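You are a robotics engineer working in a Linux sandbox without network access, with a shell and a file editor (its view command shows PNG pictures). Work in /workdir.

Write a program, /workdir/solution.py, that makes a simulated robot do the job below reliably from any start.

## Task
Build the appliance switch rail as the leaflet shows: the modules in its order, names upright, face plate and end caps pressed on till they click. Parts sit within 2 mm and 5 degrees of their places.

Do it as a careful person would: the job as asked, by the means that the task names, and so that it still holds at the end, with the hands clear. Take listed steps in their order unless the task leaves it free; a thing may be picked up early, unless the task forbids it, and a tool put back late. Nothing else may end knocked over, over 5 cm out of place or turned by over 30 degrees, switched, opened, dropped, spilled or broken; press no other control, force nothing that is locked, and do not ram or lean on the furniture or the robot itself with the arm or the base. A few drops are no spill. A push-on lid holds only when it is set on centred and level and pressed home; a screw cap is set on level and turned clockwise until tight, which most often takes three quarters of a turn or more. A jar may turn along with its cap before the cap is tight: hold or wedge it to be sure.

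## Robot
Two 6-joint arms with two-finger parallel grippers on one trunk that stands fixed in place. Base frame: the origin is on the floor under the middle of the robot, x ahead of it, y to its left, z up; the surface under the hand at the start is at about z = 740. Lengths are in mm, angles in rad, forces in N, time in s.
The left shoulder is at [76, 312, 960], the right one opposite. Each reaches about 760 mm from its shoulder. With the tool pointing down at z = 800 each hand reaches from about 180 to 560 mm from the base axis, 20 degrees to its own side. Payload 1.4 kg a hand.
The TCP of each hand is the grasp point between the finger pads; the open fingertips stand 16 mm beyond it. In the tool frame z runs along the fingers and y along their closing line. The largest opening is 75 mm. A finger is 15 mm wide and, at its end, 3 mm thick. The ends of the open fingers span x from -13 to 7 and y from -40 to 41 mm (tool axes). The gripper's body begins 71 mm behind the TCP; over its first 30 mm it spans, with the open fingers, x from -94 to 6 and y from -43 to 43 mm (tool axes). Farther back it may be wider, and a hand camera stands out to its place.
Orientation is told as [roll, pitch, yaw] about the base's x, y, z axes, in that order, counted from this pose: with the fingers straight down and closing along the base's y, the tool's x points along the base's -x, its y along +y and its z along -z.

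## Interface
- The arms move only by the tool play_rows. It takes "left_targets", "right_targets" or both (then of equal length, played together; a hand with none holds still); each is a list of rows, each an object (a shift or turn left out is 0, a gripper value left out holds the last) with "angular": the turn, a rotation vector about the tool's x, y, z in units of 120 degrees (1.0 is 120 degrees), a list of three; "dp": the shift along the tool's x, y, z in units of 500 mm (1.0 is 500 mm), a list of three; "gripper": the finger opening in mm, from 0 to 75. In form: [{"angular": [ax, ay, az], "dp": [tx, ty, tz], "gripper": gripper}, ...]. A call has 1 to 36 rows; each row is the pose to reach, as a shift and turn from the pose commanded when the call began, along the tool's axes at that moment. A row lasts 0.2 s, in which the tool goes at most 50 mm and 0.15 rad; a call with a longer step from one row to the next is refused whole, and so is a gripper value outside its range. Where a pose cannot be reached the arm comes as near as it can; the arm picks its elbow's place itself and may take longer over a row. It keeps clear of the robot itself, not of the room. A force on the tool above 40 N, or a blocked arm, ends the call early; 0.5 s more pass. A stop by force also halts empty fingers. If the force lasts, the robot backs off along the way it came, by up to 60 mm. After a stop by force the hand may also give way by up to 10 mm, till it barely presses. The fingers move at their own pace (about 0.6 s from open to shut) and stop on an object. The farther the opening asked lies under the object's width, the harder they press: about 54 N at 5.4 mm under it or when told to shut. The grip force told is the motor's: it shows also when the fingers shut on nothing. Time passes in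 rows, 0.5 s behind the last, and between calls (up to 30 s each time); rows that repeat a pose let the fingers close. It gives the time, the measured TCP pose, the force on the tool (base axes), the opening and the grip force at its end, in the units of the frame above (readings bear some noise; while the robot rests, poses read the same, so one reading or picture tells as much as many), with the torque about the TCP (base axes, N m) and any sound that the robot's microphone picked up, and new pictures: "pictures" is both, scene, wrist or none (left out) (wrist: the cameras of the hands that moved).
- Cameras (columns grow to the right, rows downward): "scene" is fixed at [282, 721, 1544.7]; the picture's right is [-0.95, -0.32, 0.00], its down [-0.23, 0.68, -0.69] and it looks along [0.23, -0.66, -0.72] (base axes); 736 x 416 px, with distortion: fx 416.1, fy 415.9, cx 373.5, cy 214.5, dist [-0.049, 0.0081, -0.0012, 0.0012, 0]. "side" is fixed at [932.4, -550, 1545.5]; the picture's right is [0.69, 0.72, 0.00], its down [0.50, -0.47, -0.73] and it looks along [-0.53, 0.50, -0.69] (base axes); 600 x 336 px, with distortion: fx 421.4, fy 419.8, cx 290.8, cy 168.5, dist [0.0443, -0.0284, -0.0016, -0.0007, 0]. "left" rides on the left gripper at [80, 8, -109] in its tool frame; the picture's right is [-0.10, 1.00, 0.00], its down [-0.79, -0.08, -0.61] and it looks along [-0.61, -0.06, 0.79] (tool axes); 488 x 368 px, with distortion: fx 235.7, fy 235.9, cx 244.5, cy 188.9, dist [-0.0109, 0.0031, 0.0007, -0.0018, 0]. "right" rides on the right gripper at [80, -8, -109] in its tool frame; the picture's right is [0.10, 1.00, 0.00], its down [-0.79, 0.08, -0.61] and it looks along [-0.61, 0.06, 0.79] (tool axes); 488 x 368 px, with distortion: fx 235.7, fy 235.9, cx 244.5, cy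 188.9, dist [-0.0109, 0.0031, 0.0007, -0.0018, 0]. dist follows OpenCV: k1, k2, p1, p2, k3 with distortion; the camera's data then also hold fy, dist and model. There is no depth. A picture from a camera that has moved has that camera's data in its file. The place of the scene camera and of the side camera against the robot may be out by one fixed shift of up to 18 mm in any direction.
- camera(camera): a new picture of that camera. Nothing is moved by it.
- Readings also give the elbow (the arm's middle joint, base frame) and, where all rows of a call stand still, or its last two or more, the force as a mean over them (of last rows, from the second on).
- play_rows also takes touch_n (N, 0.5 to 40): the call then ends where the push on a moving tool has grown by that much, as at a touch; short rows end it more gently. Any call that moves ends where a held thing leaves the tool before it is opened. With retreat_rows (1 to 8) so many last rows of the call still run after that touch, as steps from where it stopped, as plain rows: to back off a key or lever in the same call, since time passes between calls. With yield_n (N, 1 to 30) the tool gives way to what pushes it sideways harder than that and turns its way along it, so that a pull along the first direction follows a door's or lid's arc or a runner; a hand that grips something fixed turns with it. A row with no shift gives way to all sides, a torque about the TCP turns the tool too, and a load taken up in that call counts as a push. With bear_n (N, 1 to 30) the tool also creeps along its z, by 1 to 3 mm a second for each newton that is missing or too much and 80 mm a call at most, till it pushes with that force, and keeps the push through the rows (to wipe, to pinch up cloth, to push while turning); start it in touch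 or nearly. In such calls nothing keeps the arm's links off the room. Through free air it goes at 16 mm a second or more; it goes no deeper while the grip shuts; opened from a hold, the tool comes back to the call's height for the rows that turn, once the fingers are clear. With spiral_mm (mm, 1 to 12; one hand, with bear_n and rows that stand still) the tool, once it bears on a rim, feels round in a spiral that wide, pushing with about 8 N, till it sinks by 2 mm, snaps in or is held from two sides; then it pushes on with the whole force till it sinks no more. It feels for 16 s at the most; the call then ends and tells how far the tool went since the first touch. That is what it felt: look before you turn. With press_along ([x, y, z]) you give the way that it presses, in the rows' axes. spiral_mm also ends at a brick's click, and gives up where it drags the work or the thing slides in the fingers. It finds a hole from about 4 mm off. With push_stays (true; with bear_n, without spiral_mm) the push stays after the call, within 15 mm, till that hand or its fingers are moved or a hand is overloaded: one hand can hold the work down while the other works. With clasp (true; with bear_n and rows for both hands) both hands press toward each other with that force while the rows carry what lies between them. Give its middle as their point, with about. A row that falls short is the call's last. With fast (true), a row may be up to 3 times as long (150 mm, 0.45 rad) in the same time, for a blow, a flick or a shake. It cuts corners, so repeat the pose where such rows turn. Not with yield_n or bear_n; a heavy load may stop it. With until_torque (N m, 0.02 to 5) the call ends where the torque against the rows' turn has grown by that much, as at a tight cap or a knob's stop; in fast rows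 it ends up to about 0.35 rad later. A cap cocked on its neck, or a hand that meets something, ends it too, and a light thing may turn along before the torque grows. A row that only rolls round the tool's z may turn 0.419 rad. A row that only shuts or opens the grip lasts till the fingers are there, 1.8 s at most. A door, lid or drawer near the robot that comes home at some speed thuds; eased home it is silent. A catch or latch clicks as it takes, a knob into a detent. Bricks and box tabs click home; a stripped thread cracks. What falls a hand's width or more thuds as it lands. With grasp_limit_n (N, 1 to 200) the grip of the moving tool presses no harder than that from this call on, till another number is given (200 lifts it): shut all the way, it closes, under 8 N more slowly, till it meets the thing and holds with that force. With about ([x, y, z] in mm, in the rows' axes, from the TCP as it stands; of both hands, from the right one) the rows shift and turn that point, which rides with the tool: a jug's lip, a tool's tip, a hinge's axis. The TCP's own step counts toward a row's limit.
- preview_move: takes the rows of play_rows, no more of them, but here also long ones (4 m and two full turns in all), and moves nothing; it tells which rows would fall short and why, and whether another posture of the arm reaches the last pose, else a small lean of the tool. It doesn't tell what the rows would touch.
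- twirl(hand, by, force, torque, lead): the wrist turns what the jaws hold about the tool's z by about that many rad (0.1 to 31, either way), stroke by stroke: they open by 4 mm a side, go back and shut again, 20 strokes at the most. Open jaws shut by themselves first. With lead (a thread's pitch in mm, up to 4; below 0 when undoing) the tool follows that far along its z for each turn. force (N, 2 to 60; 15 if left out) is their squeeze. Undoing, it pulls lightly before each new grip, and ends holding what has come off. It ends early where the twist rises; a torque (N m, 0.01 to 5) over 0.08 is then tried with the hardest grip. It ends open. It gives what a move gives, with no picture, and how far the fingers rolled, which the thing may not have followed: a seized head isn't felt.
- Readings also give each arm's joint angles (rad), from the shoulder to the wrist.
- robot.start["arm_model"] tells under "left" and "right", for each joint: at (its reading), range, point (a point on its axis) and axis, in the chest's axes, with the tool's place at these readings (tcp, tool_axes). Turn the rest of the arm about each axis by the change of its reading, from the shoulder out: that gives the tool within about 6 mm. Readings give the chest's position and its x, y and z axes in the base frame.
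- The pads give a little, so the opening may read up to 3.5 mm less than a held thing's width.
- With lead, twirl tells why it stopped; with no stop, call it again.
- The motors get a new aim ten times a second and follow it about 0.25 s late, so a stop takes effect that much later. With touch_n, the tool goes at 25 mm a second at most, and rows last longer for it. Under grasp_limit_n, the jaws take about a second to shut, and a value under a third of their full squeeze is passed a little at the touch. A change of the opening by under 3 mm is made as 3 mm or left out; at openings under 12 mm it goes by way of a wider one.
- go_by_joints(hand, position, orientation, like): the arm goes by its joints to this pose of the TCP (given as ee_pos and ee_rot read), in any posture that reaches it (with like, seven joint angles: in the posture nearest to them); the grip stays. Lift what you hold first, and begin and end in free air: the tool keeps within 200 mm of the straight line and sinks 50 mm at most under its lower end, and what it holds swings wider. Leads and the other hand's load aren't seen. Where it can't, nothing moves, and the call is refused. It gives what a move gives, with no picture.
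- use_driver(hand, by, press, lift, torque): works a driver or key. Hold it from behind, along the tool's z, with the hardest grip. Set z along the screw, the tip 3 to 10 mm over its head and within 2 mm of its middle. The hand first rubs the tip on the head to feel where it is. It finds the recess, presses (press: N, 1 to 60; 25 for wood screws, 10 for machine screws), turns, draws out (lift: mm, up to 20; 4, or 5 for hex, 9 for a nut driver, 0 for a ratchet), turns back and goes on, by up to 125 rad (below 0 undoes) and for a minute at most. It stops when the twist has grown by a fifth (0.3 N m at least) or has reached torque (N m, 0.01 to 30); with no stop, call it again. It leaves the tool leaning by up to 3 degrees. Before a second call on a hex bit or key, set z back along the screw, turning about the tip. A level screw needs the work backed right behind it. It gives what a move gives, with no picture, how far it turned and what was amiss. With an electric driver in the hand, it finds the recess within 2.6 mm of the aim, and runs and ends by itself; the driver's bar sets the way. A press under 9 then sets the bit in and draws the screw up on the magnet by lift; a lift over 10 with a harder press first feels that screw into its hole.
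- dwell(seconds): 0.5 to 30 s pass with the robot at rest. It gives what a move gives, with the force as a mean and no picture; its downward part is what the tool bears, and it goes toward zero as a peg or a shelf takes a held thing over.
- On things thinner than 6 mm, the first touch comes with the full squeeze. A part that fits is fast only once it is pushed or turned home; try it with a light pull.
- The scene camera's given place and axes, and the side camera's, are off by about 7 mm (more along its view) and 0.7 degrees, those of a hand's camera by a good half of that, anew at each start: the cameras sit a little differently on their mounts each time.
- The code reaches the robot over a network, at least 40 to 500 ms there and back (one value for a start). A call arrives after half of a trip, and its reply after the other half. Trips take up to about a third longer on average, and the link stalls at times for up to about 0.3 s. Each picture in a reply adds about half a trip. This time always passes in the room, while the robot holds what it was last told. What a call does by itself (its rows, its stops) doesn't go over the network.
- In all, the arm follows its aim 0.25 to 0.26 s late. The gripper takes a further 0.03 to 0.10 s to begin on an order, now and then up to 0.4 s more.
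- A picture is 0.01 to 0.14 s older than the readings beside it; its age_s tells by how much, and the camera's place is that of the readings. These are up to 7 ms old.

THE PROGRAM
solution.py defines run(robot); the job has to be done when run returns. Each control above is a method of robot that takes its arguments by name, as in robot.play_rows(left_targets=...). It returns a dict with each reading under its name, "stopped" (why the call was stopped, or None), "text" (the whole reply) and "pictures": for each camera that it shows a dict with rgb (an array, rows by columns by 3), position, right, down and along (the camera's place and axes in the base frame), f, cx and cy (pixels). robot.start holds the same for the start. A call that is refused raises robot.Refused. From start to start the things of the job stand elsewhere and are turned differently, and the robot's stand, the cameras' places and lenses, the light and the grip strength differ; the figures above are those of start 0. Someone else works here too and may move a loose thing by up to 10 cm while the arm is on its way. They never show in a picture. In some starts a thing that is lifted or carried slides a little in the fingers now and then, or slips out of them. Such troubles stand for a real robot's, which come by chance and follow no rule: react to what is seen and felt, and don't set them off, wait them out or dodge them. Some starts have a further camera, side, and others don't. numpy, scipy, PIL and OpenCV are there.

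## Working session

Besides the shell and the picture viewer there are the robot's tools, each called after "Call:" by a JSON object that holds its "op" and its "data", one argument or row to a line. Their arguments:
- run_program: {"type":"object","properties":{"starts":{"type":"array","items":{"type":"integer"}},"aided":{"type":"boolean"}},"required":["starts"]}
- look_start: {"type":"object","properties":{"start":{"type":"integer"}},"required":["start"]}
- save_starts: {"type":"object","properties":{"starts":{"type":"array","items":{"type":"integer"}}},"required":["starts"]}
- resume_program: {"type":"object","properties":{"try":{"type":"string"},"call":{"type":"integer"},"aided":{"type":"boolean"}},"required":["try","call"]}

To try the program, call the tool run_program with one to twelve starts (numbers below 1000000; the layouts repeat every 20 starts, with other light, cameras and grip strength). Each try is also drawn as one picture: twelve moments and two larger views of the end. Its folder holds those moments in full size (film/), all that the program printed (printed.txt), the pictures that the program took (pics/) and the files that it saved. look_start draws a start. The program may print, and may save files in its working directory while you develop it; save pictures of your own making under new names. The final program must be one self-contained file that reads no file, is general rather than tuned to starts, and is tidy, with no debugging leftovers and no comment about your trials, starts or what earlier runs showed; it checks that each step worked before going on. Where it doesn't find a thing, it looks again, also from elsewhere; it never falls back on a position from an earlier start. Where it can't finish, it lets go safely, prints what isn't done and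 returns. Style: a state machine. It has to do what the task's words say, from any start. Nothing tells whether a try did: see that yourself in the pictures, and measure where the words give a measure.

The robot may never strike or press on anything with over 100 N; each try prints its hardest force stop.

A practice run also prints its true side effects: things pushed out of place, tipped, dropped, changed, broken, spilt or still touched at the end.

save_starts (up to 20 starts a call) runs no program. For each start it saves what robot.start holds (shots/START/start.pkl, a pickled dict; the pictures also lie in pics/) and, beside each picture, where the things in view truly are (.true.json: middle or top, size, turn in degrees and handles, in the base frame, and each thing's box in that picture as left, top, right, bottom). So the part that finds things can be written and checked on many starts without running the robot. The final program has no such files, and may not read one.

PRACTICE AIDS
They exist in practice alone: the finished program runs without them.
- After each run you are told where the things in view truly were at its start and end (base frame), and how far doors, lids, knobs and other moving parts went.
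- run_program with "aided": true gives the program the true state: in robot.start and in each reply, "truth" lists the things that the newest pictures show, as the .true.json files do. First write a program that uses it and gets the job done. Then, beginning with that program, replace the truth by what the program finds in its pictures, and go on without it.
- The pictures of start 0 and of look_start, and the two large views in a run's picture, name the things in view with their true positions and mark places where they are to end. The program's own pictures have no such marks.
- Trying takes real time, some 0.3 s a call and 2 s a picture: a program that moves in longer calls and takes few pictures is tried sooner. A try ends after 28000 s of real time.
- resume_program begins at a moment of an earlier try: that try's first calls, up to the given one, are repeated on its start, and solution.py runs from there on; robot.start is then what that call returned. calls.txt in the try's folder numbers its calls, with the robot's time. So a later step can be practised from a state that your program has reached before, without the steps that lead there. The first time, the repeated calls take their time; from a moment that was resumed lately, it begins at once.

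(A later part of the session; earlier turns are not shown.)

```bash
cd /workdir && cat src/f_find.py src/g_plan.py
```

```text
# --------------------------------------------------------------------------- finding things


def find_board(view):
    """The board's pose from a fixed camera, and how well its outline fits, from 0 to 1."""
    step, half, band = 5.0, (500.0, 800.0), 20.0
    best = 0.0, None
    wood = view.wood()
    xs, ys = (np.abs(np.arange(-h - band, h + band + 1, step)) - h for h in BOARD_HALF)
    beyond = np.maximum(xs[:, None], ys[None])
    inner, outer = (beyond < 0) & (beyond >= -band), beyond > 0
    template = (inner / inner.sum() - outer / outer.sum()).astype(np.float32)
    for yaw in np.arange(-90, 90, 1.0):
        plane = shift(500, 0, BOARD_Z) @ turn(Z, yaw)
        flat, shown = view.flatten(plane, half, step, wood)
        _, fit, _, (column, row) = cv2.minMaxLoc(cv2.matchTemplate(flat * shown, template, cv2.TM_CCORR))
        if fit > best[0]:
            best = fit, plane @ shift(*(np.array([row, column]) * step + BOARD_HALF + band - half))
    return best


# Tints against pale grey.
TINTS = {"red": (1.07, -0.2, -0.4), "yellow": (0.2, -1.0, -0.05), "green": (-0.58, -0.64, -0.18),
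         "blue": (-0.3, 0.55, -0.24), "pale": (0.02, -0.03, 0.0), "dark": (0.0, 0.02, -0.27),
         "wood": (0.13, -0.23, -0.04), "brown": (0.17, -0.24, -0.4)}


def colours_at(view, points):
    return view.sample(view.project(points)[None], view.rgb)[0].astype(float)


def colour_of(view, part, parts):
    """Name of the colour that the part's faces have in the picture; the board's wood sets the white."""
    index, shape = view.visible(part, parts), part.shape
    rays = carry(inverse(part.world), view.T[:3, 3]) - shape.points[index]
    normals = shape.normals[index]
    facing = np.einsum("nkj,nj->nk", normals, rays) > 0.3 * np.linalg.norm(rays, axis=1, keepdims=True)
    if part.kind == "cap":
        facing &= normals[..., 2] > 0.9
    inside = (shape.points[index, None] - 2.5 * normals[:, ::-1])[facing]
    if len(inside) < 10 or view.wood_tint is None:
        return None
    seen = tint(np.median(colours_at(view, carry(part.world, inside)), axis=0)) - view.wood_tint + TINTS["wood"]
    name = min(TINTS, key=lambda name: np.linalg.norm(seen - TINTS[name]))
    # The black caps gleam on top; the pale modules and the trough's inside are dark in the shade.
    return {("cap", "pale"): "dark", ("module", "dark"): "pale", ("trough", "dark"): "pale"}.get((part.kind, name), name)


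def likely_places(view, shape, rest, plane, half, count):
    """Poses on a patch of the plane in which the shape's top outline fits the picture, best first."""
    step, pad = 1.5, int(shape.radius / 3) + 1
    points, along = carry(rest, shape.points), shape.along @ rest[:3, :3].T
    top = ((shape.normals @ rest[2, :3]).max(1) > 0.9) & (np.abs(along[:, 2]) < 0.2)
    top &= points[:, 2] > points[top, 2].max() - 7
    some = np.random.default_rng(0).permutation(np.flatnonzero(top))[:100]
    points, along = points[some], along[some]
    flat, shown = view.flatten(plane @ shift(z=np.median(points[:, 2])), half, step, view.image)
    maps = [cv2.dilate(np.where(shown, strength, np.float32(0.1)), np.ones((3, 3)))[::2, ::2] for strength in edge_strengths(flat)]
    rows, columns = maps[0].shape
    maps = np.pad(np.array(maps), ((0, 0), (pad, pad), (pad, pad)), constant_values=0.1)
    best, best_yaw = np.zeros((2, rows, columns), np.float32)
    turned = 180 if np.allclose(rest[:3, :3], np.diag(np.diag(rest)[:3])) else 360
    for yaw in np.arange(-turned / 2, turned / 2, np.degrees(3 / shape.radius)):
        R = turn(Z, yaw)[:3, :3]
        cells = np.round((points @ R.T)[:, :2] / (2 * step)).astype(int) + pad
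        directions = direction_of((along @ R.T)[:, :2] * (1, -1))
        fit = sum(maps[k, row:row + rows, column:column + columns] for k, (row, column) in zip(directions, cells))
        best_yaw[fit > best] = yaw
        best = np.maximum(best, fit)
    peaks = np.argwhere(best == cv2.dilate(best, np.ones((3, 3))))
    peaks = peaks[np.argsort(-best[tuple(peaks.T)])[:count]]
    return [plane @ shift(*(peak * 2 * step - half)) @ turn(Z, best_yaw[tuple(peak)]) @ rest for peak in peaks]


def fit_part(views, part, parts, cov, tries):
    """Moves the part about its middle, as far as cov allows, till its edges fit the pictures."""
    middle = part.T @ pose(part.shape.centre)
    scores = [view.scorer([part], parts, middle) for view in views]
    twist = climb(lambda twists: np.mean([score(twists) for score in scores], axis=0), cov, tries)
    part.T = middle @ from_twist(twist) @ pose(-part.shape.centre)


def match_of(view, part, parts):
    """How well the part's edges fit the picture, from 0 to 1."""
    index = view.visible(part, parts)
    if len(index) < 0.25 * len(part.shape.points):
        return 0.0
    _, uv, normal, _ = view.edges(inverse(view.T) @ part.T, part.shape.points[index], part.shape.along[index])
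    offset, weight = view.find_edges(uv, normal, 1.1)
    good = weight * (np.abs(offset) < 1)
    if part.shape.radius < 100:
        return good.mean()
    stretch = np.digitize(part.shape.points[index, 1], (-100, 100))
    return np.mean([(good[stretch == k].sum() + 1) / ((stretch == k).sum() + 4) for k in range(3)])


def overlap(a, b, margin):
    """Whether two parts, seen from above, come within the margin of each other."""
    rectangles = []
    for part in (a, b):
        centre, (width, length), angle = cv2.minAreaRect(carry(part.world, part.shape.points)[:, :2].astype(np.float32))
        rectangles.append((centre, (width + margin, length + margin), angle))
    return cv2.rotatedRectangleIntersection(*rectangles)[0] != cv2.INTERSECT_NONE


def candidates(view, kind, rest, plane, half, parts, high):
    """Parts of this kind that the picture may show on a patch of the plane, each with its match."""
    found = []
    for T in likely_places(view, SHAPES[kind], rest, plane, half, 10 if kind in LONG else 60):
        part = Part(kind, T)
        if not any(overlap(part, other, 8 if other.kind in LONG else -6) for other in parts):
            fit_part([view], part, parts + [part], spread6(2.0, high, 0.1, np.degrees(2.5 / part.shape.radius)), 300)
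            part.match = match_of(view, part, parts + [part])
            if part.match > 0.4:
                part.colour = colour_of(view, part, parts + [part])
                found.append(part)
    return found


def gland_side(views, trough):
    """1 if the black gland is at the trough's +y end, -1 if at the other, None if an end isn't in view."""
    darkness = []
    for end in (1, -1):
        points = carry(trough.T, [(x, end * y, 20) for x in (-3, 0, 3) for y in (156, 160, 164)])
        shown = [view for view in views if view.clear(view.project(points)).all()]
        if not shown:
            return None
        darkness.append(np.median([np.median(colours_at(view, points)) for view in shown]))
    return 1 if darkness[0] < darkness[1] else -1


def upside_down(view, module):
    """Whether a coloured module shows its white window, which belongs above the name, on its -x side."""
    def whiteness(side):
        points = [(side * x, y, MODULE_HIGH) for x in (8.5, 9.5, 10.5) for y in (-3, -1, 1, 3)]
        return np.median(colours_at(view, carry(module.T, points)).min(1))

    return whiteness(-1) > 1.25 * whiteness(1)


def leaflet_drawing():
    """How dark the leaflet draws the rail from above, and the map from this picture's pixels to mm."""
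    x, y = np.meshgrid(np.arange(-48, 49.0, 3), np.arange(-180, 190.0, 3), indexing="ij")
    body = (np.abs(x) < 26) & (np.abs(y) < 151)
    caps, gland = body & (np.abs(y) > 126), (np.abs(x) < 8) & (np.abs(y - 161) < 10)
    ink = (0.45 * body + 0.55 * caps + gland).astype(np.float32)
    return cv2.GaussianBlur(ink, (0, 0), 1.0), np.array([[0, 3, -48], [3, 0, -180], [0, 0, 1.0]])


def mapped(H, points):
    return cv2.perspectiveTransform(np.array([points], float), H)


def find_drawings(view, ink):
    """Maps from the rail's mm to the pixels of whole drawings that look like it from above, best first."""
    smooth = cv2.GaussianBlur(ink, (0, 0), 2.0)
    blots = np.argwhere((smooth == cv2.dilate(smooth, np.ones((7, 7)))) & (smooth > 0.6) & (view.mask == 0))[:, ::-1]
    template, to_mm = leaflet_drawing()
    border, slots = list(product((-45, 45), np.linspace(-170, 170, 11))), list(product([0], SLOT_Y))
    found = []
    for a, b in permutations(blots, 2):
        along = (a - b) / (2 * CAP_Y)
        H = np.r_[np.c_[(along[1], -along[0]), along, (a + b) / 2], [Z]]
        paper, drawn = (view.sample(mapped(H, points), ink) for points in (border, slots))
        if 42 < np.linalg.norm(a - b) < 170 and np.median(paper) < 0.1 and drawn.min() > 0.2:
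            try:
                fit, H = cv2.findTransformECC(template, ink, (H @ to_mm).astype(np.float32), cv2.MOTION_HOMOGRAPHY,
                                              (cv2.TERM_CRITERIA_COUNT | cv2.TERM_CRITERIA_EPS, 30, 1e-4), None, 1)
            except cv2.error:
                continue
            H = H @ np.linalg.inv(to_mm)
            if fit > 0.92 and view.clear(mapped(H, border)).all():
                found.append((fit, H))
    return [H for _, H in sorted(found, key=lambda entry: -entry[0])]


def read_leaflet(view):
    """What goes into each slot, from the gland on; None if the picture doesn't show it clearly."""
    rgb = cv2.GaussianBlur(view.rgb, (0, 0), 1.0)
    shade = tint(rgb) - tint(cv2.morphologyEx(cv2.GaussianBlur(rgb, (0, 0), 1.5), cv2.MORPH_CLOSE, np.ones((31, 31))))
    ink = -shade[..., 2] / 0.3
    hues = np.array([TINTS[name][:2] for name in COLOURS])
    hues /= np.linalg.norm(hues, axis=1, keepdims=True)
    for H in find_drawings(view, ink):
        strength = view.sample(mapped(H, [(0, y) for y in SLOT_Y]), shade)[0][:, :2] @ hues.T
        slots = dict(zip(strength.argmax(0), COLOURS))
        clarity = strength.max(0).min() - np.abs(np.delete(strength, list(slots), 0)).max()
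        gland, far_end = view.sample(mapped(H, [(0, 161), (0, -161)]), ink)[0]
        if len(slots) == len(COLOURS) and clarity > 0.25 and gland > far_end + 0.5:
            return [slots.get(slot, "pale") for slot in range(len(SLOT_Y))]
    return None


# --------------------------------------------------------------------------- choosing grasps

# For each kind: the fingertips' place, the hand's yaw, its tilts in order of liking (degrees),
# the part's width there and the opening. All are for the left hand; the right one is its mirror image.
FITTING = {"grid": ((1, 0, 7), 0, (31, 34, 37), 61.1, 75),
           "module": ((0, 0, 36), -90, (10, 5, 14, 0, 18, 21), 30, 46),
           "plate": ((0, 0, 5), -90, (12, 16, 20), 54, 70),
           "cap": ((0, 0, 14.5), -90, (15, 10, 5, 20), 53, 70)}
CARRYING = {"grid": ((1, 56, 7), 0, (33, 36, 39), 61.1, 75),
            "module": ((0, 0, 36), 0, (15, 25, 35), 21, 37),
            "plate": ((-2, 103, 9.5), 0, (33, 36, 39), 43.85, 58),
            "cap": ((0, 0, 16), 0, (15, 25, 35), 23, 39)}
PRESSING = {"plate": ((0, -5, PLATE_HIGH), -90, (12, 16, 20), 0, 40),
            "cap": ((0, -5, CAP_HIGH), -90, (15, 10, 5, 20), 0, 26)}
AMPLE, SCANT = 0.85, 0.48


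def raised(T, height):
    return shift(z=height) @ T


class Grasp:
    """Where an arm's tool stands in a part's frame, and how wide the part is there."""

    def __init__(self, arm, tip, yaw, tilt, width, opening, cost):
        self.arm, self.tip, self.width, self.opening, self.cost = arm, np.array(tip, float), width, opening, cost
        self.T = pose(tip) @ pointing(yaw, tilt) @ pose(-FINGER_TIP)

    def ease(self, T):
        """How easily the arm holds a part so at the pose T."""
        return min(AMPLE, self.arm.ease(raised(T @ self.T, 10)))

    def free(self, T, others):
        """Whether the open hand keeps off the other parts while the part has the pose T."""
        points = carry(T @ self.T, hand_points(self.opening))
        for other in others:
            local = carry(inverse(other.world), points)
            if np.any(np.all((local > other.shape.low - 1.5) & (local < other.shape.high + 1.5), axis=1)):
                return False
        return True


def hand_points(opening):
    """Points on the fingers, the gripper's body and the camera, in the tool frame."""
    points = list(product((-94, -70, -45, -20, 6), (-43, -20, 0, 20, 43), (-71, -101)))
    points += product((70, 95), (-25, 0, 25), (-97, -121))
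    for z, share, side in product((16.3, 10, 3, -5, -15, -30, -45), np.linspace(0, 1, 5), (1, -1)):
        back, thick = -5.3 - 0.88 * (16.3 - z), np.interp(z, (-53, -11, 16.3), (25, 7.4, 3))
        points.append((6 + share * (back - 6), side * (opening / 2 + thick + share * (3 - thick)), z))
    return points


def grasps(table, kind, arms, turned=0):
    tip, yaw, tilts, width, opening = table[kind]
    return [Grasp(arm, carry(turn(Z, turned), np.multiply(tip, (1, arm.sign, 1))), yaw * arm.sign + turned, tilt, width, opening, 0.025 * rank)
            for arm in arms for rank, tilt in enumerate(tilts)]


class Plan:
    """A part, how to grip it, and where to stand it if it can't go straight to its seat."""

    def __init__(self, merit, part, grasp, spot=None):
        self.merit, self.part, self.grasp, self.spot = merit, part, grasp, spot


def direct_plans(part, seat, arms, others):
    for grasp in grasps(FITTING, part.kind, arms):
        ease = min(grasp.ease(part.T), grasp.ease(seat))
        if ease > SCANT and grasp.free(part.T, others):
            yield Plan(ease - grasp.cost, part, grasp)


def free_spots(part, others, board):
    """Poses in which the part can stand on the table in front of the board."""
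    places = product((170, -170), (0,)) if part.kind in LONG else product((-55, 0, 55, -120, 120), range(-135, 181, 45))
    spots = [board.T @ shift(-BOARD_HALF[0] - 53, y, TABLE_Z - BOARD_Z) @ turn(Z, yaw) for y, yaw in places]
    return [spot for spot in spots if not any(overlap(Part(part.kind, spot), other, 15) for other in others)]


def relay_plans(part, seat, arms, others, board):
    """Ways to stand the part on a free spot, such that it can be fitted from there."""
    def usable(choice, T):
        eases = [(grasp.ease(T), grasp) for grasp in choice if grasp.free(T, others)]
        return [(ease, grasp) for ease, grasp in eases if ease > STRAIGHTEST_ELBOW]

    firsts = usable([grasp for table in (FITTING, CARRYING) for turned in (0, 180) for grasp in grasps(table, part.kind, arms, turned)], part.T)
    seconds = [grasp for grasp in grasps(FITTING, part.kind, arms) if grasp.ease(seat) > SCANT]
    for spot in free_spots(part, others, board):
        onward = max((ease - grasp.cost for ease, grasp in usable(seconds, spot)), default=0)
        if onward > EASY:
            distance, angle = gap(part.T, spot)
            for ease, grasp in firsts:
                ease = min(ease, grasp.ease(spot))
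                if ease > STRAIGHTEST_ELBOW and grasp.free(spot, others):
                    yield Plan(ease + onward - grasp.cost - distance / 5000 - angle / 1000, part, grasp, spot)
```

```bash
cd /workdir && cat src/h_hand.py
```

```text
# --------------------------------------------------------------------------- handling

FAINT_MATCH = 0.5
# Height of a carried part's underside; it allows for the arm sagging on the way.
CARRY_Z = TABLE_Z + 105


def travel(arm, goal, height, grip=None):
    """Goes to goal by way of the given height of the TCP."""
    def over(T):
        return arm.eased(raised(T, max(0.0, height - T[2, 3])))

    waypoints = [over(T) for T in (arm.tool, goal) if T[2, 3] < height - 3]
    if arm.held and arm.tool[2, 3] < height - 30:
        waypoints.insert(0, arm.eased(raised(arm.tool, 14)))
    if np.linalg.norm(arm.tool[:2, 3] - goal[:2, 3]) < 10 and gap(arm.tool, goal)[1] < 15:
        waypoints = []
    arm.move(*waypoints, arm.eased(goal), grip=grip)


def back_off(arm, height=35):
    arm.move(arm.eased(raised(arm.tool, height)), pace=14)
    arm.settle()


def home_in(arm, goal, tolerance, part):
    """Moves and looks till the tool is at goal(), which each look may change."""
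    for _ in range(4):
        arm.move(goal(), pace=14)
        view = arm.look()
        if part.match < FAINT_MATCH:
            raise Lost(part)
        distance, angle = gap(arm.tool, goal())
        if distance < tolerance and angle < 1.5:
            break
    if distance > tolerance + 2.5:
        raise Trouble(f"the {arm.side} hand doesn't get into place with the {part.name}")
    return view


def approach(arm, part, grasp):
    """Brings the open hand over a part and returns the picture from there."""
    travel(arm, raised(part.T @ grasp.T, 35), 860, grip=grasp.opening)
    view = arm.look()
    if part.match < FAINT_MATCH:
        raise Lost(part)
    if gap(arm.tool, raised(part.T @ grasp.T, 35))[0] > 5:
        view = home_in(arm, lambda: arm.eased(raised(part.T @ grasp.T, 25)), 3.0, part)
    return view


def take(arm, part, grasp):
    """Lowers the hand onto a part and grips it."""
    home_in(arm, lambda: part.T @ grasp.T, 2.2, part)
    arm.grip(0)
    if arm.opening < 5:
        raise Lost(part)
    if abs(arm.opening - grasp.width + 1) > 3.5:
        raise Trouble(f"the fingers didn't close on the {part.name}")
    held = inverse(arm.tool) @ part.T
    closing = held[:3, :3] @ grasp.T[:3, 1]
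    middle = carry(held, grasp.tip)
    part.T = shift(y=-middle[1]) @ about(middle, pose(R=rotation(np.cross(closing, Y)))) @ held
    part.holder, arm.held = arm, part
    arm.belief.enter(part, in_grip(part, 0.4, 0.6, 0.4, 0.8))


def bring(arm, T):
    """Carries the held part over the others to the pose T."""
    part = arm.held
    travel(arm, T @ inverse(part.T), CARRY_Z + arm.tool[2, 3] - part.world[2, 3])
    arm.belief.loosen(part, in_grip(part, 0.1, 0.8, 0.2, 1.2))
    arm.look()


def hover(arm, goal, tolerance):
    """Holds the part at goal() over the rail, and makes sure that the rail is there."""
    part = arm.held
    home_in(arm, lambda: goal() @ inverse(part.T), tolerance, part)
    rail = [other for other in arm.belief.parts if other.kind == "trough" or other.base]
    if mean_match(rail) < FAINT_MATCH:
        raise Lost(next(other for other in rail if not other.base))


def note_resting(arm, height, cov):
    """From now on the held part is taken to rest below the hand, level and at this height."""
    part, now = arm.held, arm.held.world
    part.T, part.holder, arm.held = shift(now[0, 3], now[1, 3], height) @ turn(Z, heading(now)), None, None
    arm.belief.enter(part, cov)


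def let_go(arm, opening, rest):
    """Opens the fingers and backs off; the part stays on a level support at the height of the pose rest."""
    note_resting(arm, rest[2, 3], spread6(1.0, 0.2, 0.1, np.degrees(0.7 / arm.held.shape.radius)))
    arm.grip(opening)
    back_off(arm)
    arm.look()


def lead(arm, stages, pushed=(0, 0, 0)):
    """Leads the held part, or else the tool, through (pose, force, rows) stages."""
    handle = arm.held.T if arm.held else np.eye(4)
    start, pushed = arm.tool @ handle, np.asarray(pushed, float)
    poses, forces = [], []
    for T, force, rows in stages:
        for share in np.arange(1, rows + 1) / rows:
            poses.append(blend(start, T, share) @ inverse(handle))
            push = pushed + (force - pushed) * share
            forces.append(np.r_[push, np.cross(carry(poses[-1], FINGER_TIP) - poses[-1][:3, 3], push)])
        start, pushed = T, force
    arm.follow(poses, forces)


def cornered(mouth, corner, back, height, roll, pitch):
    """A part's pose with its corner lowest, drawn back from the mouth's corner by (x, y) mm."""
    side = np.sign(corner)
    lean = turn(Y, side[0] * roll) @ turn(X, -side[1] * pitch)
    return mouth @ shift(-side[0] * back[0], -side[1] * back[1], height) @ about(corner, lean)


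def set_down(arm, T, opening):
    """Stands the held part on the table."""
    part = arm.held
    bring(arm, raised(T, 15))
    lead(arm, [(raised(T, 2), 0 * Z, 3), (raised(T, -2), -1.5 * Z, 3), (raised(T, -2), -1.5 * Z, 1)])
    lead(arm, [(part.world, 0 * Z, 2)])
    let_go(arm, opening, T)


def fit_grid(arm, seat, end):
    """Dips one corner of the grid into the trough, draws it against the walls and levels it."""
    corner = np.array([23.5, 125 * arm.sign, 0])

    def at(back, height, roll, pitch):
        return cornered(seat() @ shift(z=GRID_SINK), corner, back, height, roll, pitch)

    bring(arm, at((4, 5), 30, 0, 0))
    hover(arm, lambda: at((4, 5), 5, 8, 1.2), 2.0)
    across, along = (seat()[:3, :3] * np.sign(corner)).T[:2]
    lead(arm, [(at((4, 5), -5, 8, 1.2), -1.5 * Z, 5), (at((4, 0), -5, 8, 1.2), 4 * along - 1.5 * Z, 5),
               (at((4, 0), -5, 8, -0.3), 4 * along - 2 * Z, 4), (at((0, 0), -5, 8, 0), 3 * (across + along) - 2 * Z, 5),
               (at((0, 0), -6, 0, 0), 3 * (across + along - Z), 5), (seat(), -7 * Z, 4), (seat(), -Z, 4)])


def fit_module(arm, seat, end):
    """Dips one corner of the module into its window, draws it into the window's corner and levels it."""
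    corner = np.array([-17.6, 10.7 * arm.sign, 0])

    def at(back, height, roll, pitch):
        return cornered(seat() @ shift(z=MODULE_SINK), corner, (back, back), height, roll, pitch)

    bring(arm, at(4.5, 24, 6, 9))
    hover(arm, lambda: at(4.5, 5, 6, 9), 1.8)
    inward = seat()[:3, :3] @ np.sign(corner)
    lead(arm, [(at(4.5, -4, 6, 9), -1.5 * Z, 4), (at(4, -4, 6, 9), -2 * Z, 1), (at(0, -5, 6, 9), 2.5 * inward - 2 * Z, 5),
               (at(0, -8, 4, 6), 2 * inward - 2 * Z, 3), (at(0, -12, 0, 0), inward - 2 * Z, 3),
               (seat(), -2 * Z, 4), (seat(), -6 * Z, 2), (seat(), -Z, 3)])


def fit_plate(arm, seat, end):
    """Leans the plate so that the near edges of its windows slip down beside the modules' heads first."""
    def at(back, height, roll):
        return seat() @ shift(-back, 0, 12.2 + height) @ about((-15.7, 0, 11.5), turn(Y, -roll))

    bring(arm, at(2.5, 22, 8))
    hover(arm, lambda: at(2.5, 4, 8), 1.2)
    across, along = seat()[:3, :2].T
    touching = at(2.5, -3, 8)
    lead(arm, [(at(2.5, -2, 8), -Z, 4), (touching, 2.5 * along - 2 * Z, 3), (touching, -2.5 * along - 2 * Z, 6),
               (touching, 2.5 * along - 2 * Z, 6), (touching, -2 * Z, 3), (at(0, -4, 8), 3 * across - 2 * Z, 5),
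               (at(0, -6, 0), 2 * across - 3 * Z, 5), (at(0, -8, 0), -2.5 * across - 3 * Z, 5), (seat(), -3 * Z, 4)])


def fit_cap(arm, seat, end):
    """Stands the cap on its pins and zigzags it along the face plate's end till they drop into their holes."""
    def at(back, out, height):
        return seat() @ shift(back, out * end, PIN_LONG + height)

    bring(arm, at(4, 1.5, 20))
    hover(arm, lambda: at(4, 1.5, 5), 2.0)
    across, outward = seat()[:3, 0], end * seat()[:3, 1]
    zigzag = [(at(back, 1.75 * side - 0.25, -3), 2 * side * outward - 0.7 * across - 2.5 * Z, 4)
              for back, side in zip(range(4, -5, -1), cycle((-1, 1)))]
    lead(arm, [(at(4, 1.5, -2), -Z, 4), *zigzag, (at(0, 0, -5), -2.5 * Z, 4), (at(0, 0, -9), -3 * Z, 4)])


def press_on(arm, part, grasp):
    """Pushes a part down with the fingertips, harder if it doesn't click, and backs off."""
    travel(arm, raised(part.world @ grasp.T, 22), 860, grip=grasp.opening)
    home_in(arm, lambda: raised(part.world @ grasp.T, 13), 1.8, part)
    touching, clicks, pushed = part.world @ grasp.T, arm.clicks, -18 * Z
    lead(arm, [(touching, -1.5 * Z, 5), (touching, pushed, 8), (touching, pushed, 2)])
    if arm.clicks == clicks:
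        arm.bear(29)
        pushed = -25 * Z
    lead(arm, [(arm.tool, 0 * Z, 6), (arm.tool, 0 * Z, 1)], pushed)
    back_off(arm)
    arm.look()
```

```bash
cd /workdir && cat src/i_job.py; cat droplib.py; cat dv.py; cat devlib.py; cat dev_solution.py
```

```text
# --------------------------------------------------------------------------- the job

FIT = {"grid": fit_grid, "module": fit_module, "plate": fit_plate, "cap": fit_cap}
SEAT_Z = {"grid": TROUGH_HIGH - GRID_SINK, "module": TROUGH_HIGH - GRID_SINK + GRID_HIGH - MODULE_SINK,
          "plate": TROUGH_HIGH, "cap": TROUGH_HIGH - PIN_LONG}
# How far above its seat a part stays when it hasn't gone in.
PERCH = {"grid": GRID_SINK, "module": MODULE_SINK, "plate": 12.2, "cap": PIN_LONG}
# For each kind, the plainest first: the least match that counts as found, and the height of its rack on the board.
FINDING = {"trough": (0.74, 0), "grid": (0.62, 8), "plate": (0.66, 8), "cap": (0.76, 2), "module": (0.46, 0)}
# Places of the TCP in the board's frame, y toward the arm's own side, and the hand's tilt in degrees.
OVERVIEW = (-150, 20, 175, 24)
VIEWPOINTS = [(-165, 250, 200, 24), (-110, 300, 150, 22), OVERVIEW]
MORE_VIEWPOINTS = [(-70, 340, 140, 24), (-120, 170, 150, 20), (-90, 0, 150, 28), (-200, 100, 170, 12), (-200, 330, 170, 12)]
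# The arm, its y in the board's frame, and the hand's yaw and tilt in degrees.
LEAFLET_VIEWS = [("left", -20, -14, 57), ("left", -20, -32, 62), ("left", 20, 8, 62), ("left", 0, -10, 52),
                 ("right", -80, 0, 58), ("right", -150, -10, 55), ("left", 130, 0, 55)]
MOST_SETBACKS = 10


class GiveUp(Exception):
    """The job can't be finished."""


class Step:
    """A part of some kind and colour that belongs at y along the trough."""

    def __init__(self, kind, colour, y=0.0):
        self.kind, self.colour, self.y = kind, colour, y
        self.name, self.place = name_of(kind, colour), shift(0, y, SEAT_Z[kind])


class Job:
    """The state machine: each state is a method that returns the next state.

    find_board, survey, read_leaflet; then for each step choose, pick, fit, release, check, press and
    tick_off; at last inspect. A setback leads through recover to the state noted in resume.
    """

    def __init__(self, robot):
        self.robot, self.belief = robot, Belief()
        self.arms = [Arm(robot, side, self.belief) for side in ("left", "right")]
        self.board = self.plan = self.trouble = self.gland = self.steps = self.last_seen = None
        self.missing, self.setbacks, self.resume = list(KIT), 0, self.find_board

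    def run(self):
        state = self.find_board
        while state:
            if state in (self.survey, self.choose, self.check):
                self.resume = state
            try:
                state = state()
            except (Trouble, self.robot.Refused) as trouble:
                print(f"Setback: {trouble}")
                self.trouble = trouble
                self.setbacks += 1
                state = self.recover if self.setbacks <= MOST_SETBACKS else self.give_up
            except GiveUp as reason:
                print(f"Giving up: {reason}")
                state = self.give_up

    # ----- helpers

    @property
    def trough(self):
        return next(part for part in self.belief.parts if part.kind == "trough")

    @property
    def fitted(self):
        return [part for part in self.belief.parts if part.base]

    @property
    def latched(self):
        """Whether one more part has clicked home than those that are ticked off."""
        return sum(arm.clicks for arm in self.arms) > sum(part.kind in PRESSING for part in self.fitted)

    def others(self, part=None):
        return [other for other in self.belief.parts if other not in (part, self.board)]

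    def seat(self, step):
        return self.trough.T @ step.place

    def park(self, arm):
        rest = shift(330, 330 * arm.sign, 960) @ pointing(0, 0)
        if gap(arm.tool, rest)[0] > 40:
            travel(arm, rest, 900)

    def use(self, arm):
        """Makes room for an arm."""
        if arm is not self.arm:
            self.park(self.arm)
        self.arm = arm
        arm.settle()
        return arm

    def look_from(self, arm, x, y, z, tilt, yaw=0):
        goal = self.board.T @ shift(x, y * arm.sign, z) @ pointing(yaw * arm.sign, tilt)
        travel(self.use(arm), goal, 880, grip=None if arm.held else 75)
        return arm.look()

    def discover(self, views, x, y, half, astray):
        """Takes in the missing parts that the pictures show around a place in the board's frame."""
        for kind, (least, rack) in FINDING.items():
            if all(kind != wanted for wanted, _ in self.missing):
                continue
            found = []
            for view, height in product(views, {rack, 0, TABLE_Z - BOARD_Z} if astray else [rack]):
                high = 1.5 if height > 0 else 0.3
                for part in candidates(view, kind, np.eye(4), self.board.T @ shift(x, y, height), half, self.others(), high):
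                    on_board = np.all(np.abs((inverse(self.board.T) @ part.T)[:2, 3]) < BOARD_HALF)
                    if part.match > least and on_board == (height >= 0):
                        found.append((part, high))
            for part, high in sorted(found, key=lambda entry: -entry[0].match):
                if (kind, part.colour) in self.missing and not any(overlap(part, other, -3) for other in self.others()):
                    self.missing.remove((kind, part.colour))
                    self.belief.enter(part, spread6(3.0, high, 0.2, np.degrees(2.5 / part.shape.radius)))
            if kind in LONG and any(kind == wanted for wanted, _ in self.missing):
                break
        self.belief.observe(self.arm, views[-1])
        if self.gland is None and ("trough", "pale") not in self.missing:
            self.gland = gland_side(views, self.trough)
            if self.gland is None:
                self.lose(self.trough)

    def mistaken(self, view, part):
        """Whether a picture shows that a small loose part isn't what or where it is thought to be."""
        if part.base or part.holder or part.kind in LONG or part.seen < 60:
            return False
        return part.match < FAINT_MATCH or colour_of(view, part, self.belief.parts) in {"pale", *COLOURS} - {part.colour}

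    def lose(self, part):
        self.last_seen = (inverse(self.board.T) @ part.world)[:2, 3]
        if part.holder:
            part.T, part.holder.held, part.holder = part.world, None, None
        self.belief.forget(part)
        self.missing.append((part.kind, part.colour))

    def note_drop(self, part):
        """A part that fell over its seat should rest on the rail; elsewhere it has to be searched for."""
        seat, perch = self.seat(self.steps[0]), PERCH[part.kind]
        if self.plan.spot is None and np.linalg.norm((part.world - seat)[:2, 3]) < 25:
            note_resting(part.holder, seat[2, 3] + perch / 2, spread6(4, perch / 2, 4, np.degrees(4 / part.shape.radius)))
        else:
            self.lose(part)

    def take_stock(self, lost):
        """After a setback, gives up what is no longer sure."""
        held = self.arm.held
        if held and self.arm.opening < self.plan.grasp.width - 6:
            self.note_drop(held)
        elif lost and lost.kind == "trough" and self.fitted:
            self.belief.loosen(lost, spread6(8, 0, 0, 2))
        elif lost and lost is not held:
            self.lose(lost)
        elif held and self.setbacks > 1:
            self.belief.loosen(held, nudged(held) / 4)

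    def obstacles(self, part):
        """The other parts, except those that this one rests on."""
        return [other for other in self.others(part) if not overlap(part, other, -6)]

    def best_plan(self, step):
        """The best way to bring a fitting part to its seat, or else nearer to it."""
        parts = [part for part in self.others() if (part.kind, part.colour) == (step.kind, step.colour) and not part.base]
        seat = self.seat(step)
        plans = [plan for part in parts for plan in direct_plans(part, seat, self.arms, self.obstacles(part))]
        plans = plans or [plan for part in parts for plan in relay_plans(part, seat, self.arms, self.others(part), self.board)]
        if not plans:
            raise GiveUp(f"no hand can get at the {step.name}")
        return max(plans, key=lambda plan: plan.merit)

    # ----- states

    def find_board(self):
        pictures = self.robot.start["pictures"]
        for name in ("scene", "side", "scene"):
            if name in pictures:
                fit, T = find_board(View(pictures[name]))
                if fit > 0.35:
                    self.board = Part("board", T)
                    self.belief.anchor(self.board, self.arms, 14, 1.2)
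                    return self.survey
                for arm in self.arms:
                    self.park(self.use(arm))
                pictures = {**pictures, **self.robot.camera(camera="scene")["pictures"]}
        raise GiveUp("the board with the kit isn't to be seen")

    def survey(self):
        views = [self.look_from(arm, *viewpoint) for arm in self.arms[::-1] for viewpoint in VIEWPOINTS]
        self.discover(views, 0, 0, np.add(BOARD_HALF, 10), False)
        return self.choose

    def search(self):
        """Looks for what is missing: first around where it was, then all over."""
        if self.last_seen is not None:
            x, y = self.last_seen
            for dx, dy in ((-40, 0), (-70, 90), (-70, -90), (-130, 0)):
                arm = self.arms[int(y + dy < -30)]
                view = self.look_from(arm, np.clip(x + dx, -240, -50), np.clip(y + dy, -400, 400) * arm.sign, 135, 14)
                self.discover([view], x, y, (170, 170), True)
                if not self.missing:
                    return self.choose
            views = [self.look_from(arm, np.clip(x + 30, -200, 20), np.clip(y * arm.sign + 70, 40, 400), 150, 0, -90) for arm in self.arms]
        for viewpoint, arm in product(MORE_VIEWPOINTS + VIEWPOINTS, self.arms):
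            view = self.look_from(arm, *viewpoint)
            for part in self.others():
                if self.mistaken(view, part):
                    self.lose(part)
            self.discover([view], -50, 0, np.add(BOARD_HALF, 100), True)
            if not self.missing:
                return self.choose
        raise GiveUp("can't find: " + ", ".join(name_of(*thing) for thing in self.missing))

    def read_leaflet(self):
        for side, y, yaw, tilt in LEAFLET_VIEWS:
            arm = self.use(self.arms[side == "right"])
            travel(arm, self.board.T @ shift(100, y, 130) @ pointing(yaw, tilt), 880, grip=75)
            order = read_leaflet(arm.snap())
            if order:
                modules = [Step("module", colour, y * self.gland) for colour, y in zip(order, SLOT_Y)]
                modules.sort(key=lambda step: step.colour not in COLOURS)
                self.steps = [Step("grid", "dark"), *modules, Step("plate", "pale"), Step("cap", "dark", CAP_Y), Step("cap", "dark", -CAP_Y)]
                return self.choose
        raise GiveUp("the leaflet can't be read")

    def choose(self):
        if self.missing:
            return self.search
        if self.steps is None:
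            return self.read_leaflet
        if not self.steps:
            return self.inspect
        if self.plan and self.plan.part.holder:
            self.use(self.plan.grasp.arm)
            return self.fit if self.plan.spot is None else self.put_aside
        if not self.fitted:
            # Later the rail would be in the way of a far reach for the face plate.
            self.plan = self.best_plan(next(step for step in self.steps if step.kind == "plate"))
            if self.plan.spot is not None:
                return self.pick
        self.plan = self.best_plan(self.steps[0])
        return self.pick

    def pick(self):
        part, grasp = self.plan.part, self.plan.grasp
        arm = self.use(grasp.arm)
        view = approach(arm, part, grasp)
        if self.mistaken(view, part):
            raise Lost(part)
        if part.colour in COLOURS and upside_down(view, Part("module", part.T @ turn(Z, 90 - 90 * self.gland))):
            part.T = part.T @ turn(Z, 180)
            self.belief.enter(part, spread6(1.5, 0.3, 0.2, 2))
            return self.choose
        take(arm, part, grasp)
        return self.fit if self.plan.spot is None else self.put_aside

    def put_aside(self):
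        set_down(self.arm, self.plan.spot, self.plan.grasp.opening)
        return self.choose

    def fit(self):
        arm, step, part = self.arm, self.steps[0], self.plan.part
        FIT[step.kind](arm, lambda: self.seat(step), np.sign(step.y))
        arm.look(touching=True)
        off = to_twist(inverse(self.seat(step)) @ part.world)
        if not self.latched and (off[2] > (5 if step.kind == "cap" else 4) or np.linalg.norm(off[:2]) > 5):
            raise Trouble(f"the {step.name} didn't go in")
        return self.release

    def release(self):
        self.belief.loosen(self.trough, spread6(0.5, 0, 0, 0.1))
        let_go(self.arm, 42 if self.steps[0].kind == "module" else self.plan.grasp.opening, self.seat(self.steps[0]))
        return self.check

    def check(self):
        """Makes sure that the part has stayed in its seat, if need be from a second viewpoint."""
        step, part = self.steps[0], self.plan.part

        def seated():
            distance, angle = gap(part.T, self.seat(step))
            return part.match > FAINT_MATCH and distance < 4 and angle < 6

        if not seated():
            self.belief.loosen(part, nudged(part))
            self.look_from(self.arm, *OVERVIEW)
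            if not seated() and not self.latched:
                self.resume = self.choose
                raise Lost(part)
        return self.press if step.kind in PRESSING else self.tick_off

    def press(self):
        """Presses on the part till it clicks, and then on earlier ones in case one of them has come loose."""
        for part in [self.plan.part] * 2 + [part for part in self.fitted if part.kind in PRESSING]:
            if not self.latched:
                choice = grasps(PRESSING, part.kind, sorted(self.arms, key=lambda arm: arm is not self.arm))
                grasp = max(choice, key=lambda grasp: grasp.ease(part.world) - grasp.cost)
                press_on(self.use(grasp.arm), part, grasp)
        if not self.latched:
            self.resume = self.choose
            raise Trouble(f"the {self.plan.part.name} didn't click")
        return self.tick_off

    def tick_off(self):
        self.belief.attach(self.plan.part, self.trough, self.steps.pop(0).place)
        self.setbacks = 0
        return self.choose

    def inspect(self):
        self.look_from(self.arm, *OVERVIEW)
        doubtful = [part.name for part in self.fitted if part.seen > 20 and part.match < FAINT_MATCH]
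        self.park(self.arm)
        print("The rail is built." + (f" Not seen clearly in place: {', '.join(doubtful)}." if doubtful else ""))

    def recover(self):
        """Backs away from what went wrong and takes the work up again."""
        arm = self.arm
        if arm.held and self.latched:
            return self.release
        if self.resume == self.choose:
            self.take_stock(self.trouble.part if isinstance(self.trouble, Lost) else None)
            if self.plan and not arm.held:
                arm.grip(self.plan.grasp.opening)
        if arm.tool[2, 3] < 870:
            back_off(arm, 40)
        arm.settle()
        if self.board and self.setbacks % 3 == 0:
            self.belief.loosen(arm, np.diag((0.1 * ERROR_SPREAD) ** 2))
            self.look_from(arm, *OVERVIEW)
        return self.check if self.latched else self.resume

    def give_up(self):
        """Stands a held part on the table, clears the hands and tells what is left."""
        for arm in self.arms:
            try:
                if arm.held:
                    grasp = self.plan.grasp
                    spots = free_spots(arm.held, self.others(arm.held), self.board)
                    set_down(self.use(arm), max(spots, key=grasp.ease, default=arm.held.world), grasp.opening)
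                self.park(arm)
            except (Trouble, self.robot.Refused) as trouble:
                print(f"The {arm.side} hand isn't clear: {trouble}")
        left = ["the whole rail"] if self.steps is None else [step.name for step in self.steps]
        print("Not done: " + (", ".join(left) or "the last look"))


def run(robot):
    Job(robot).run()
"""practice only: lets go of a part on purpose in mid-carry"""
from devlib import *
import devlib,rail
class Enough(Exception):pass
D=dict(want=None,rng=None,n=0,views=[])
_bring=rail.bring
def bring(arm,T):
    part=arm.held;spec=D['want'](part,D['rng'])
    if spec is None:return _bring(arm,T)
    lo,hi=spec;follow=arm.follow
    def cut(poses,forces=None,grip=None):
        del arm.follow
        k=int(D['rng'].integers(lo,min(hi,len(poses)-1)+1));w=arm.opening+D['rng'].choice([4,6,10])
        poses=list(poses[:k+3]);play=arm.robot.play_rows
        def rows(**kw):
            key=arm.side+'_targets';r=kw[key];i=len(r)-min(3,len(r)-1)
            kw[key]=[dict(x,gripper=float(w if j>=i else 0)) for j,x in enumerate(r)]
            return play(**kw)
        arm.robot.play_rows=rows
        try:arm.follow(poses)
        except Trouble:pass
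        finally:del arm.robot.play_rows
        arm.grip(0);D['n']+=1;D['views']=[]
        print(f'   DROPPED {part.name} row {k} w {w:.0f}')
        raise Trouble('dropped on purpose')
    arm.follow=cut
    return _bring(arm,T)
rail.bring=bring
_lf=Job.look_from
def look_from(s,*a):
    v=_lf(s,*a)
    if D['n'] and s.missing:
        D['views'].append(v)
        names={'plate':'plate','grid':'grid','cap':'cap'}
        k,c=s.missing[0];key=names.get(k) or ('fuse' if c=='pale' else c)
        tr=[t for t in s.robot.last.get('truth') or [] if key in t['name']]
        if tr:D['truth']=tr
        if len(D['views'])==1:print('   TRUTH',[(t['centre'],t['yaw']+90,t['tilt']) for t in tr])
        parts=[(p.kind,p.colour,p.world.copy()) for p in s.belief.parts]
        vs=[dict(rgb=x.rgb,focal=x.focal,centre=x.centre,dist=x.dist,T=x.T,mask=x.mask,wood=x.wood_tint) for x in D['views']]
        pickle.dump(dict(views=vs,parts=parts,missing=list(s.missing),last=s.last_seen,truth=D.get('truth')),open(f'drop{D["n"]:02d}.pkl','wb'))
        if D.get('stop') and len(D['views'])>=D['stop']:raise Enough
    return v
Job.look_from=look_from
def drop_run(robot,want,stop=None,ck=None):
    D.update(want=want,stop=stop,rng=np.random.default_rng(int(abs(robot.start['left_ee_pos'][0])*1000+abs(robot.start['right_ee_pos'][1])*77)))
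    try:dev_run(robot,ck)
    except Enough:print('ENOUGH')
import pickle,glob,cv2,numpy as np
from devlib import *
def load_drop(f):
    d=pickle.load(open(f,'rb'));views=[]
    for v in d['views']:
        V=View(dict(rgb=v['rgb'],f=v['focal'][0],fy=v['focal'][1],cx=v['centre'][0]+.5,cy=v['centre'][1]+.5,dist=v['dist'],position=v['T'][:3,3],right=v['T'][:3,0],down=v['T'][:3,1],along=v['T'][:3,2]))
        V.mask,V.wood_tint=v['mask'],v['wood'];views.append(V)
    parts=[Part(k,T,c) for k,c,T in d['parts']]
    return d,views,parts
if __name__=='__main__':
    l=[]
    for f in sorted(glob.glob('runs/041_*/drop*.pkl')):
        d,views,parts=load_drop(f)
        if len(views)==4:
            im=views[0].rgb[:230,:,::-1].copy();cv2.putText(im,f[14:-4],(3,14),0,.45,(0,255,255),1);l.append(im)
    while len(l)%3:l.append(l[0]*0)
    cv2.imwrite('tmp/f.jpg',np.vstack([np.hstack(l[i:i+3]) for i in range(0,len(l),3)]))
import pickle,os,time,numpy as np,cv2
from rail import *
import rail,builtins
def print(*a,**k):
    with open('log.txt','a') as fh: builtins.print(*a,**k,file=fh)
if os.getcwd()=='/workdir': print=builtins.print
np.set_printoptions(precision=1,suppress=True,linewidth=200)
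def overlay(view,parts,sc=2):
    im=cv2.resize(cv2.cvtColor((255*(view.rgb/255.)**.7).astype(np.uint8),cv2.COLOR_RGB2BGR),None,fx=sc,fy=sc,interpolation=cv2.INTER_CUBIC)
    for b in parts:
        i=view.visible(b,parts)
        if not len(i):continue
        for u in view.project(carry(b.world,b.shape.points[i])):cv2.circle(im,tuple(np.round(((u+.5)*sc-.5)*16).astype(int)),10,(255,0,255) if b.holder else (0,255,0),-1,cv2.LINE_AA,4)
    return cv2.rotate(im,cv2.ROTATE_180)
def truth_world(B):
    P={}
    def add(n,k,x,y,z,cov):
        P[n]=Part(k,shift(x,y,z));B.enter(P[n],cov)
    add('board','board',568,45,752,spread6(1,.1,.01,.1))
    add('trough','trough',484,45,752,spread6(1,.2,.05,.2));add('grid','grid',571,45,760,spread6(1,.3,.1,.3));add('plate','plate',656,45,760,spread6(1,.3,.1,.3))
    for n,x,y in[('red',493,-225),('fuse1',493,250),('blue',568,415),('fuse2',493,380),('yellow',493,315),('fuse3',568,-325),('green',493,-160),('fuse4',493,-290)]:add(n,'module',x,y,752,spread6(1,.2,.2,1))
    add('capL','cap',493,445,754,spread6(1,.5,.5,1));add('capR','cap',493,-355,754,spread6(1,.5,.5,1))
    return P
def tw(T):
    t=to_twist(T);return np.r_[t[:3],np.degrees(t[3:])]
class Spy:
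    """wraps the robot: counts calls, prints sounds"""
    def __init__(s,robot,n=0): s._r=robot;s.start=robot.start;s.Refused=robot.Refused;s.n=n;s.last=robot.start;s.truth={};pickle.dump(dict(robot.start),open('start.pkl','wb'))
    def __getattr__(s,k):
        if k.startswith('_'): raise AttributeError(k)
        f=getattr(s._r,k)
        def g(**kw):
            r=f(**kw);s.n+=1;s.last=r
            with open('replies.pkl','ab') as fh: pickle.dump((s.n,k,kw,{a:b for a,b in r.items() if a!='pictures'}),fh)
            for t in r.get('truth') or []:
                s.truth[t['name']]=t
            for line in r['text'].split('\n'):
                if 'heard' in line: print('   [call',s.n,']',line[:200],[r[x+'_ft_force'] for x in('left','right') if x+'_targets' in kw],'bear' if 'bear_n' in kw else '')
            if r['stopped']:print('   [call',s.n,'] STOPPED',r['stopped'])
            return r
        return g
def save(name,state,arms):
    rb=arms[0].robot;keep=[a.reply for a in arms]
    for a in arms:a.robot=None;a.reply=None
    pickle.dump((rb.n,state),open(f'ck_{name}.pkl','wb'));print('CHECKPOINT',name,'after call',rb.n)
    for a,k in zip(arms,keep):a.robot=rb;a.reply=k
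_look=Arm.look
def look(self,*a,**k):
    before=self.tool.copy();t=time.process_time();view=_look(self,*a,**k);n=self.robot.n
    parts=[p for p in self.belief.parts if p.holder in(None,self)]
    print(f'look {n} {self.side} corr',tw(inverse(before)@self.tool),' '.join(f'{p.name.split()[0] if p.kind=="module" else p.kind}:{p.seen}/{p.match:.2f}' for p in parts if p.seen>15),f'cpu {time.process_time()-t:.1f}')
    cv2.imwrite(f'o{n:03d}.jpg',overlay(view,parts),[cv2.IMWRITE_JPEG_QUALITY,88])
    return view
Arm.look=look
def replies(run):
    out=[];fh=open(f'/workdir/runs/{run}/replies.pkl','rb')
    while True:
        try:out.append(pickle.load(fh))
        except EOFError:return out
def load(robot,path):
    n,state=pickle.load(open('/workdir/runs/'+path,'rb'));robot=Spy(robot,n)
    for a in state[1]:a.robot=robot;a.reply=robot.start
    return robot,state
def tr_(robot,name,near=None):
    ts=[t for t in robot.last.get('truth') or [] if name in t['name']]
    if near is not None and ts: ts=[min(ts,key=lambda t:np.linalg.norm(np.array(t['centre'])-near))]
    return [(t['centre'],t['yaw']+90,t['tilt'],t['foot_top_z']) for t in ts]
class Replay:
    """plays back the replies of a run, whatever is asked"""
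    class Refused(Exception):pass
    def __init__(s,run):
        import glob,json
        s.log=replies(run);s.n=0;s.last=None
        s.start=pickle.load(open('/workdir/runs/%s/start.pkl'%run if os.path.exists('/workdir/runs/%s/start.pkl'%run) else '/workdir/shots/%s/start.pkl'%run.split('start')[1],'rb'))
        s.pics=[f for f in sorted(glob.glob(f'/workdir/runs/{run}/pics/*.png'),key=lambda f:int(f.split('/')[-1].split('_')[0])) if '/000_' not in f]
    def __getattr__(s,k):
        if k.startswith('_'): raise AttributeError(k)
        def g(**kw):
            import json
            n,name,kw0,r=s.log[s.n];s.n+=1;assert name==k,(name,k,n)
            if k=='camera':
                f=s.pics.pop(0);d=json.load(open(f[:-3]+'json'));d['rgb']=cv2.imread(f)[...,::-1].copy();r=dict(r,pictures={kw['camera']:d})
            return r
        return g

class DevJob(Job):
    first='find_board'
    def find_board(s):
        return Job.find_board(s) if s.first=='find_board' else getattr(s,s.first)
def _wrap(name):
    f=getattr(Job,name)
    def g(s):
        rb=s.robot;t=time.process_time()
        if name=='choose' and rb.n:
            keep=[a.reply for a in s.arms];s.robot=None;s.resume=None
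            for a in s.arms:a.robot=a.reply=None
            tr,s.trouble=s.trouble,None
            pickle.dump((rb.n,s),open(f'ck{rb.n:03d}.pkl','wb'));s.robot=rb;s.trouble=tr;s.resume=s.choose
            for a,k in zip(s.arms,keep):a.robot=rb;a.reply=k
        print(f'## {name} call {rb.n} t={rb.last.get("time_s")}', s.steps[0].name if s.steps else '')
        if name=='recover':print('   TROUBLE',s.trouble)
        if name in('release','recover') and s.arm.held and s.steps:print('   off',tw(inverse(s.seat(s.steps[0]))@s.arm.held.world),'latched',s.latched,'open',s.arm.opening)
        r=f(s)
        if name=='choose' and r==s.pick:
            p=s.plan;print(f'   plan {p.part.name} {p.grasp.arm.side} merit {p.merit:.2f} cost {p.grasp.cost:.3f} at',tw(inverse(s.board.T)@p.part.T)+(568,45,752,0,0,0),'' if p.spot is None else tw(inverse(s.board.T)@p.spot)+(568,45,752,0,0,0),f'cpu {time.process_time()-t:.1f}')
        if name in('survey','search'):print('   missing',s.missing,'gland',s.gland,[(p.name,(tw(inverse(s.board.T)@p.T)+(568,45,752,0,0,0))[[0,1,2,5]].round().tolist(),round(float(p.match),2)) for p in s.others() if p not in s.fitted],f'cpu {time.process_time()-t:.1f}')
        return r
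    g.__name__=name;return g
for _n in'survey search read_leaflet choose pick put_aside fit press release inspect recover give_up'.split():setattr(DevJob,_n,_wrap(_n))
def dev_run(robot,ck=None):
    if ck:
        n,job=pickle.load(open('/workdir/runs/'+ck,'rb'));robot=Spy(robot,n);job.robot=robot;job.first='choose'
        for a in job.arms:a.robot=robot;a.reply=robot.start;a.clicks=getattr(a,'clicks',0)
    else:job=DevJob(Spy(robot))
    job.run()
_check=Job.check
def check(s):
    step,part=s.steps[0],s.plan.part
    print('   after',tw(inverse(s.seat(step))@part.T),part.seen,round(float(part.match),2));return _check(s)
DevJob.check=check
_inspect=DevJob.inspect
def inspect(s):
    r=_inspect(s)
    print('   final',' '.join(f'{p.name[:3]}:{p.seen}/{p.match:.2f}' for p in s.fitted))
    return r
DevJob.inspect=inspect

# ---- event record for offline re-filtering
EV=dict(list=None,quiet=0,file=None)
def ev(*e):
    if EV['quiet']:return
    if EV['list'] is not None:EV['list'].append(e)
    elif os.getcwd()!='/workdir':
        with open('events.pkl','ab') as fh:pickle.dump(e,fh)
def armstate(a):return a.side,a.q.copy(),a.slack.copy(),a.load.copy(),a.opening
def pid(p):
    if not hasattr(p,'uid'):p.uid=int(time.time()*1e6)%10**12+id(p)%997
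    return p.uid
_l2=Arm.look
def look(self,*a,**k):
    EV['quiet']+=1
    try:v=_l2(self,*a,**k)
    finally:EV['quiet']-=1
    pic=dict(rgb=cv2.imencode('.png',v.rgb)[1],f=v.focal[0],fy=v.focal[1],cx=v.centre[0]+.5,cy=v.centre[1]+.5,dist=v.dist)
    job=EV.get('job');ev('look',self.robot.n,armstate(self),pic,bool(k.get('touching')),(job.steps[0].kind,job.steps[0].y) if job and job.steps else None)
    return v
Arm.look=look
_enter,_loosen,_forget=Belief.enter,Belief.loosen,Belief.forget
def enter(s,t,cov):
    import sys
    who=sys._getframe(1).f_code.co_name;job=EV.get('job')
    if isinstance(t,Part) and job:ev('enter',who,pid(t),t.kind,t.colour,t.T.copy(),cov,armstate(job.arm),job.plan and (job.plan.grasp.T,job.plan.grasp.tip),job.steps[0].y if job.plan and job.plan.spot is None and job.steps else None)
    _enter(s,t,cov)
def loosen(s,t,cov):
    import sys
    if isinstance(t,Part):ev('loosen',sys._getframe(1).f_code.co_name,pid(t),cov)
    _loosen(s,t,cov)
Belief.enter,Belief.loosen=enter,loosen
_run=Job.run
def jobrun(s):EV['job']=s;_run(s)
Job.run=jobrun
def events(run):
    out=[];fh=open(f'/workdir/runs/{run}/events.pkl','rb')
    while True:
        try:out.append(pickle.load(fh))
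        except EOFError:return out
def find_ck(robot,cks):
    import glob,json
    pos=[p['position'] for p in robot.start['pictures'].values()]
    for ck in cks:
        for f in glob.glob(f'/workdir/runs/{ck.split("/")[0]}/pics/*t.json'):
            if '/000_' not in f and any(np.allclose(json.load(open(f))['position'],p,atol=.3) for p in pos):return ck
    raise KeyError(list(robot.start))
import sys;sys.path.insert(0,'/workdir')
from devlib import *
def run(robot): dev_run(robot)
```

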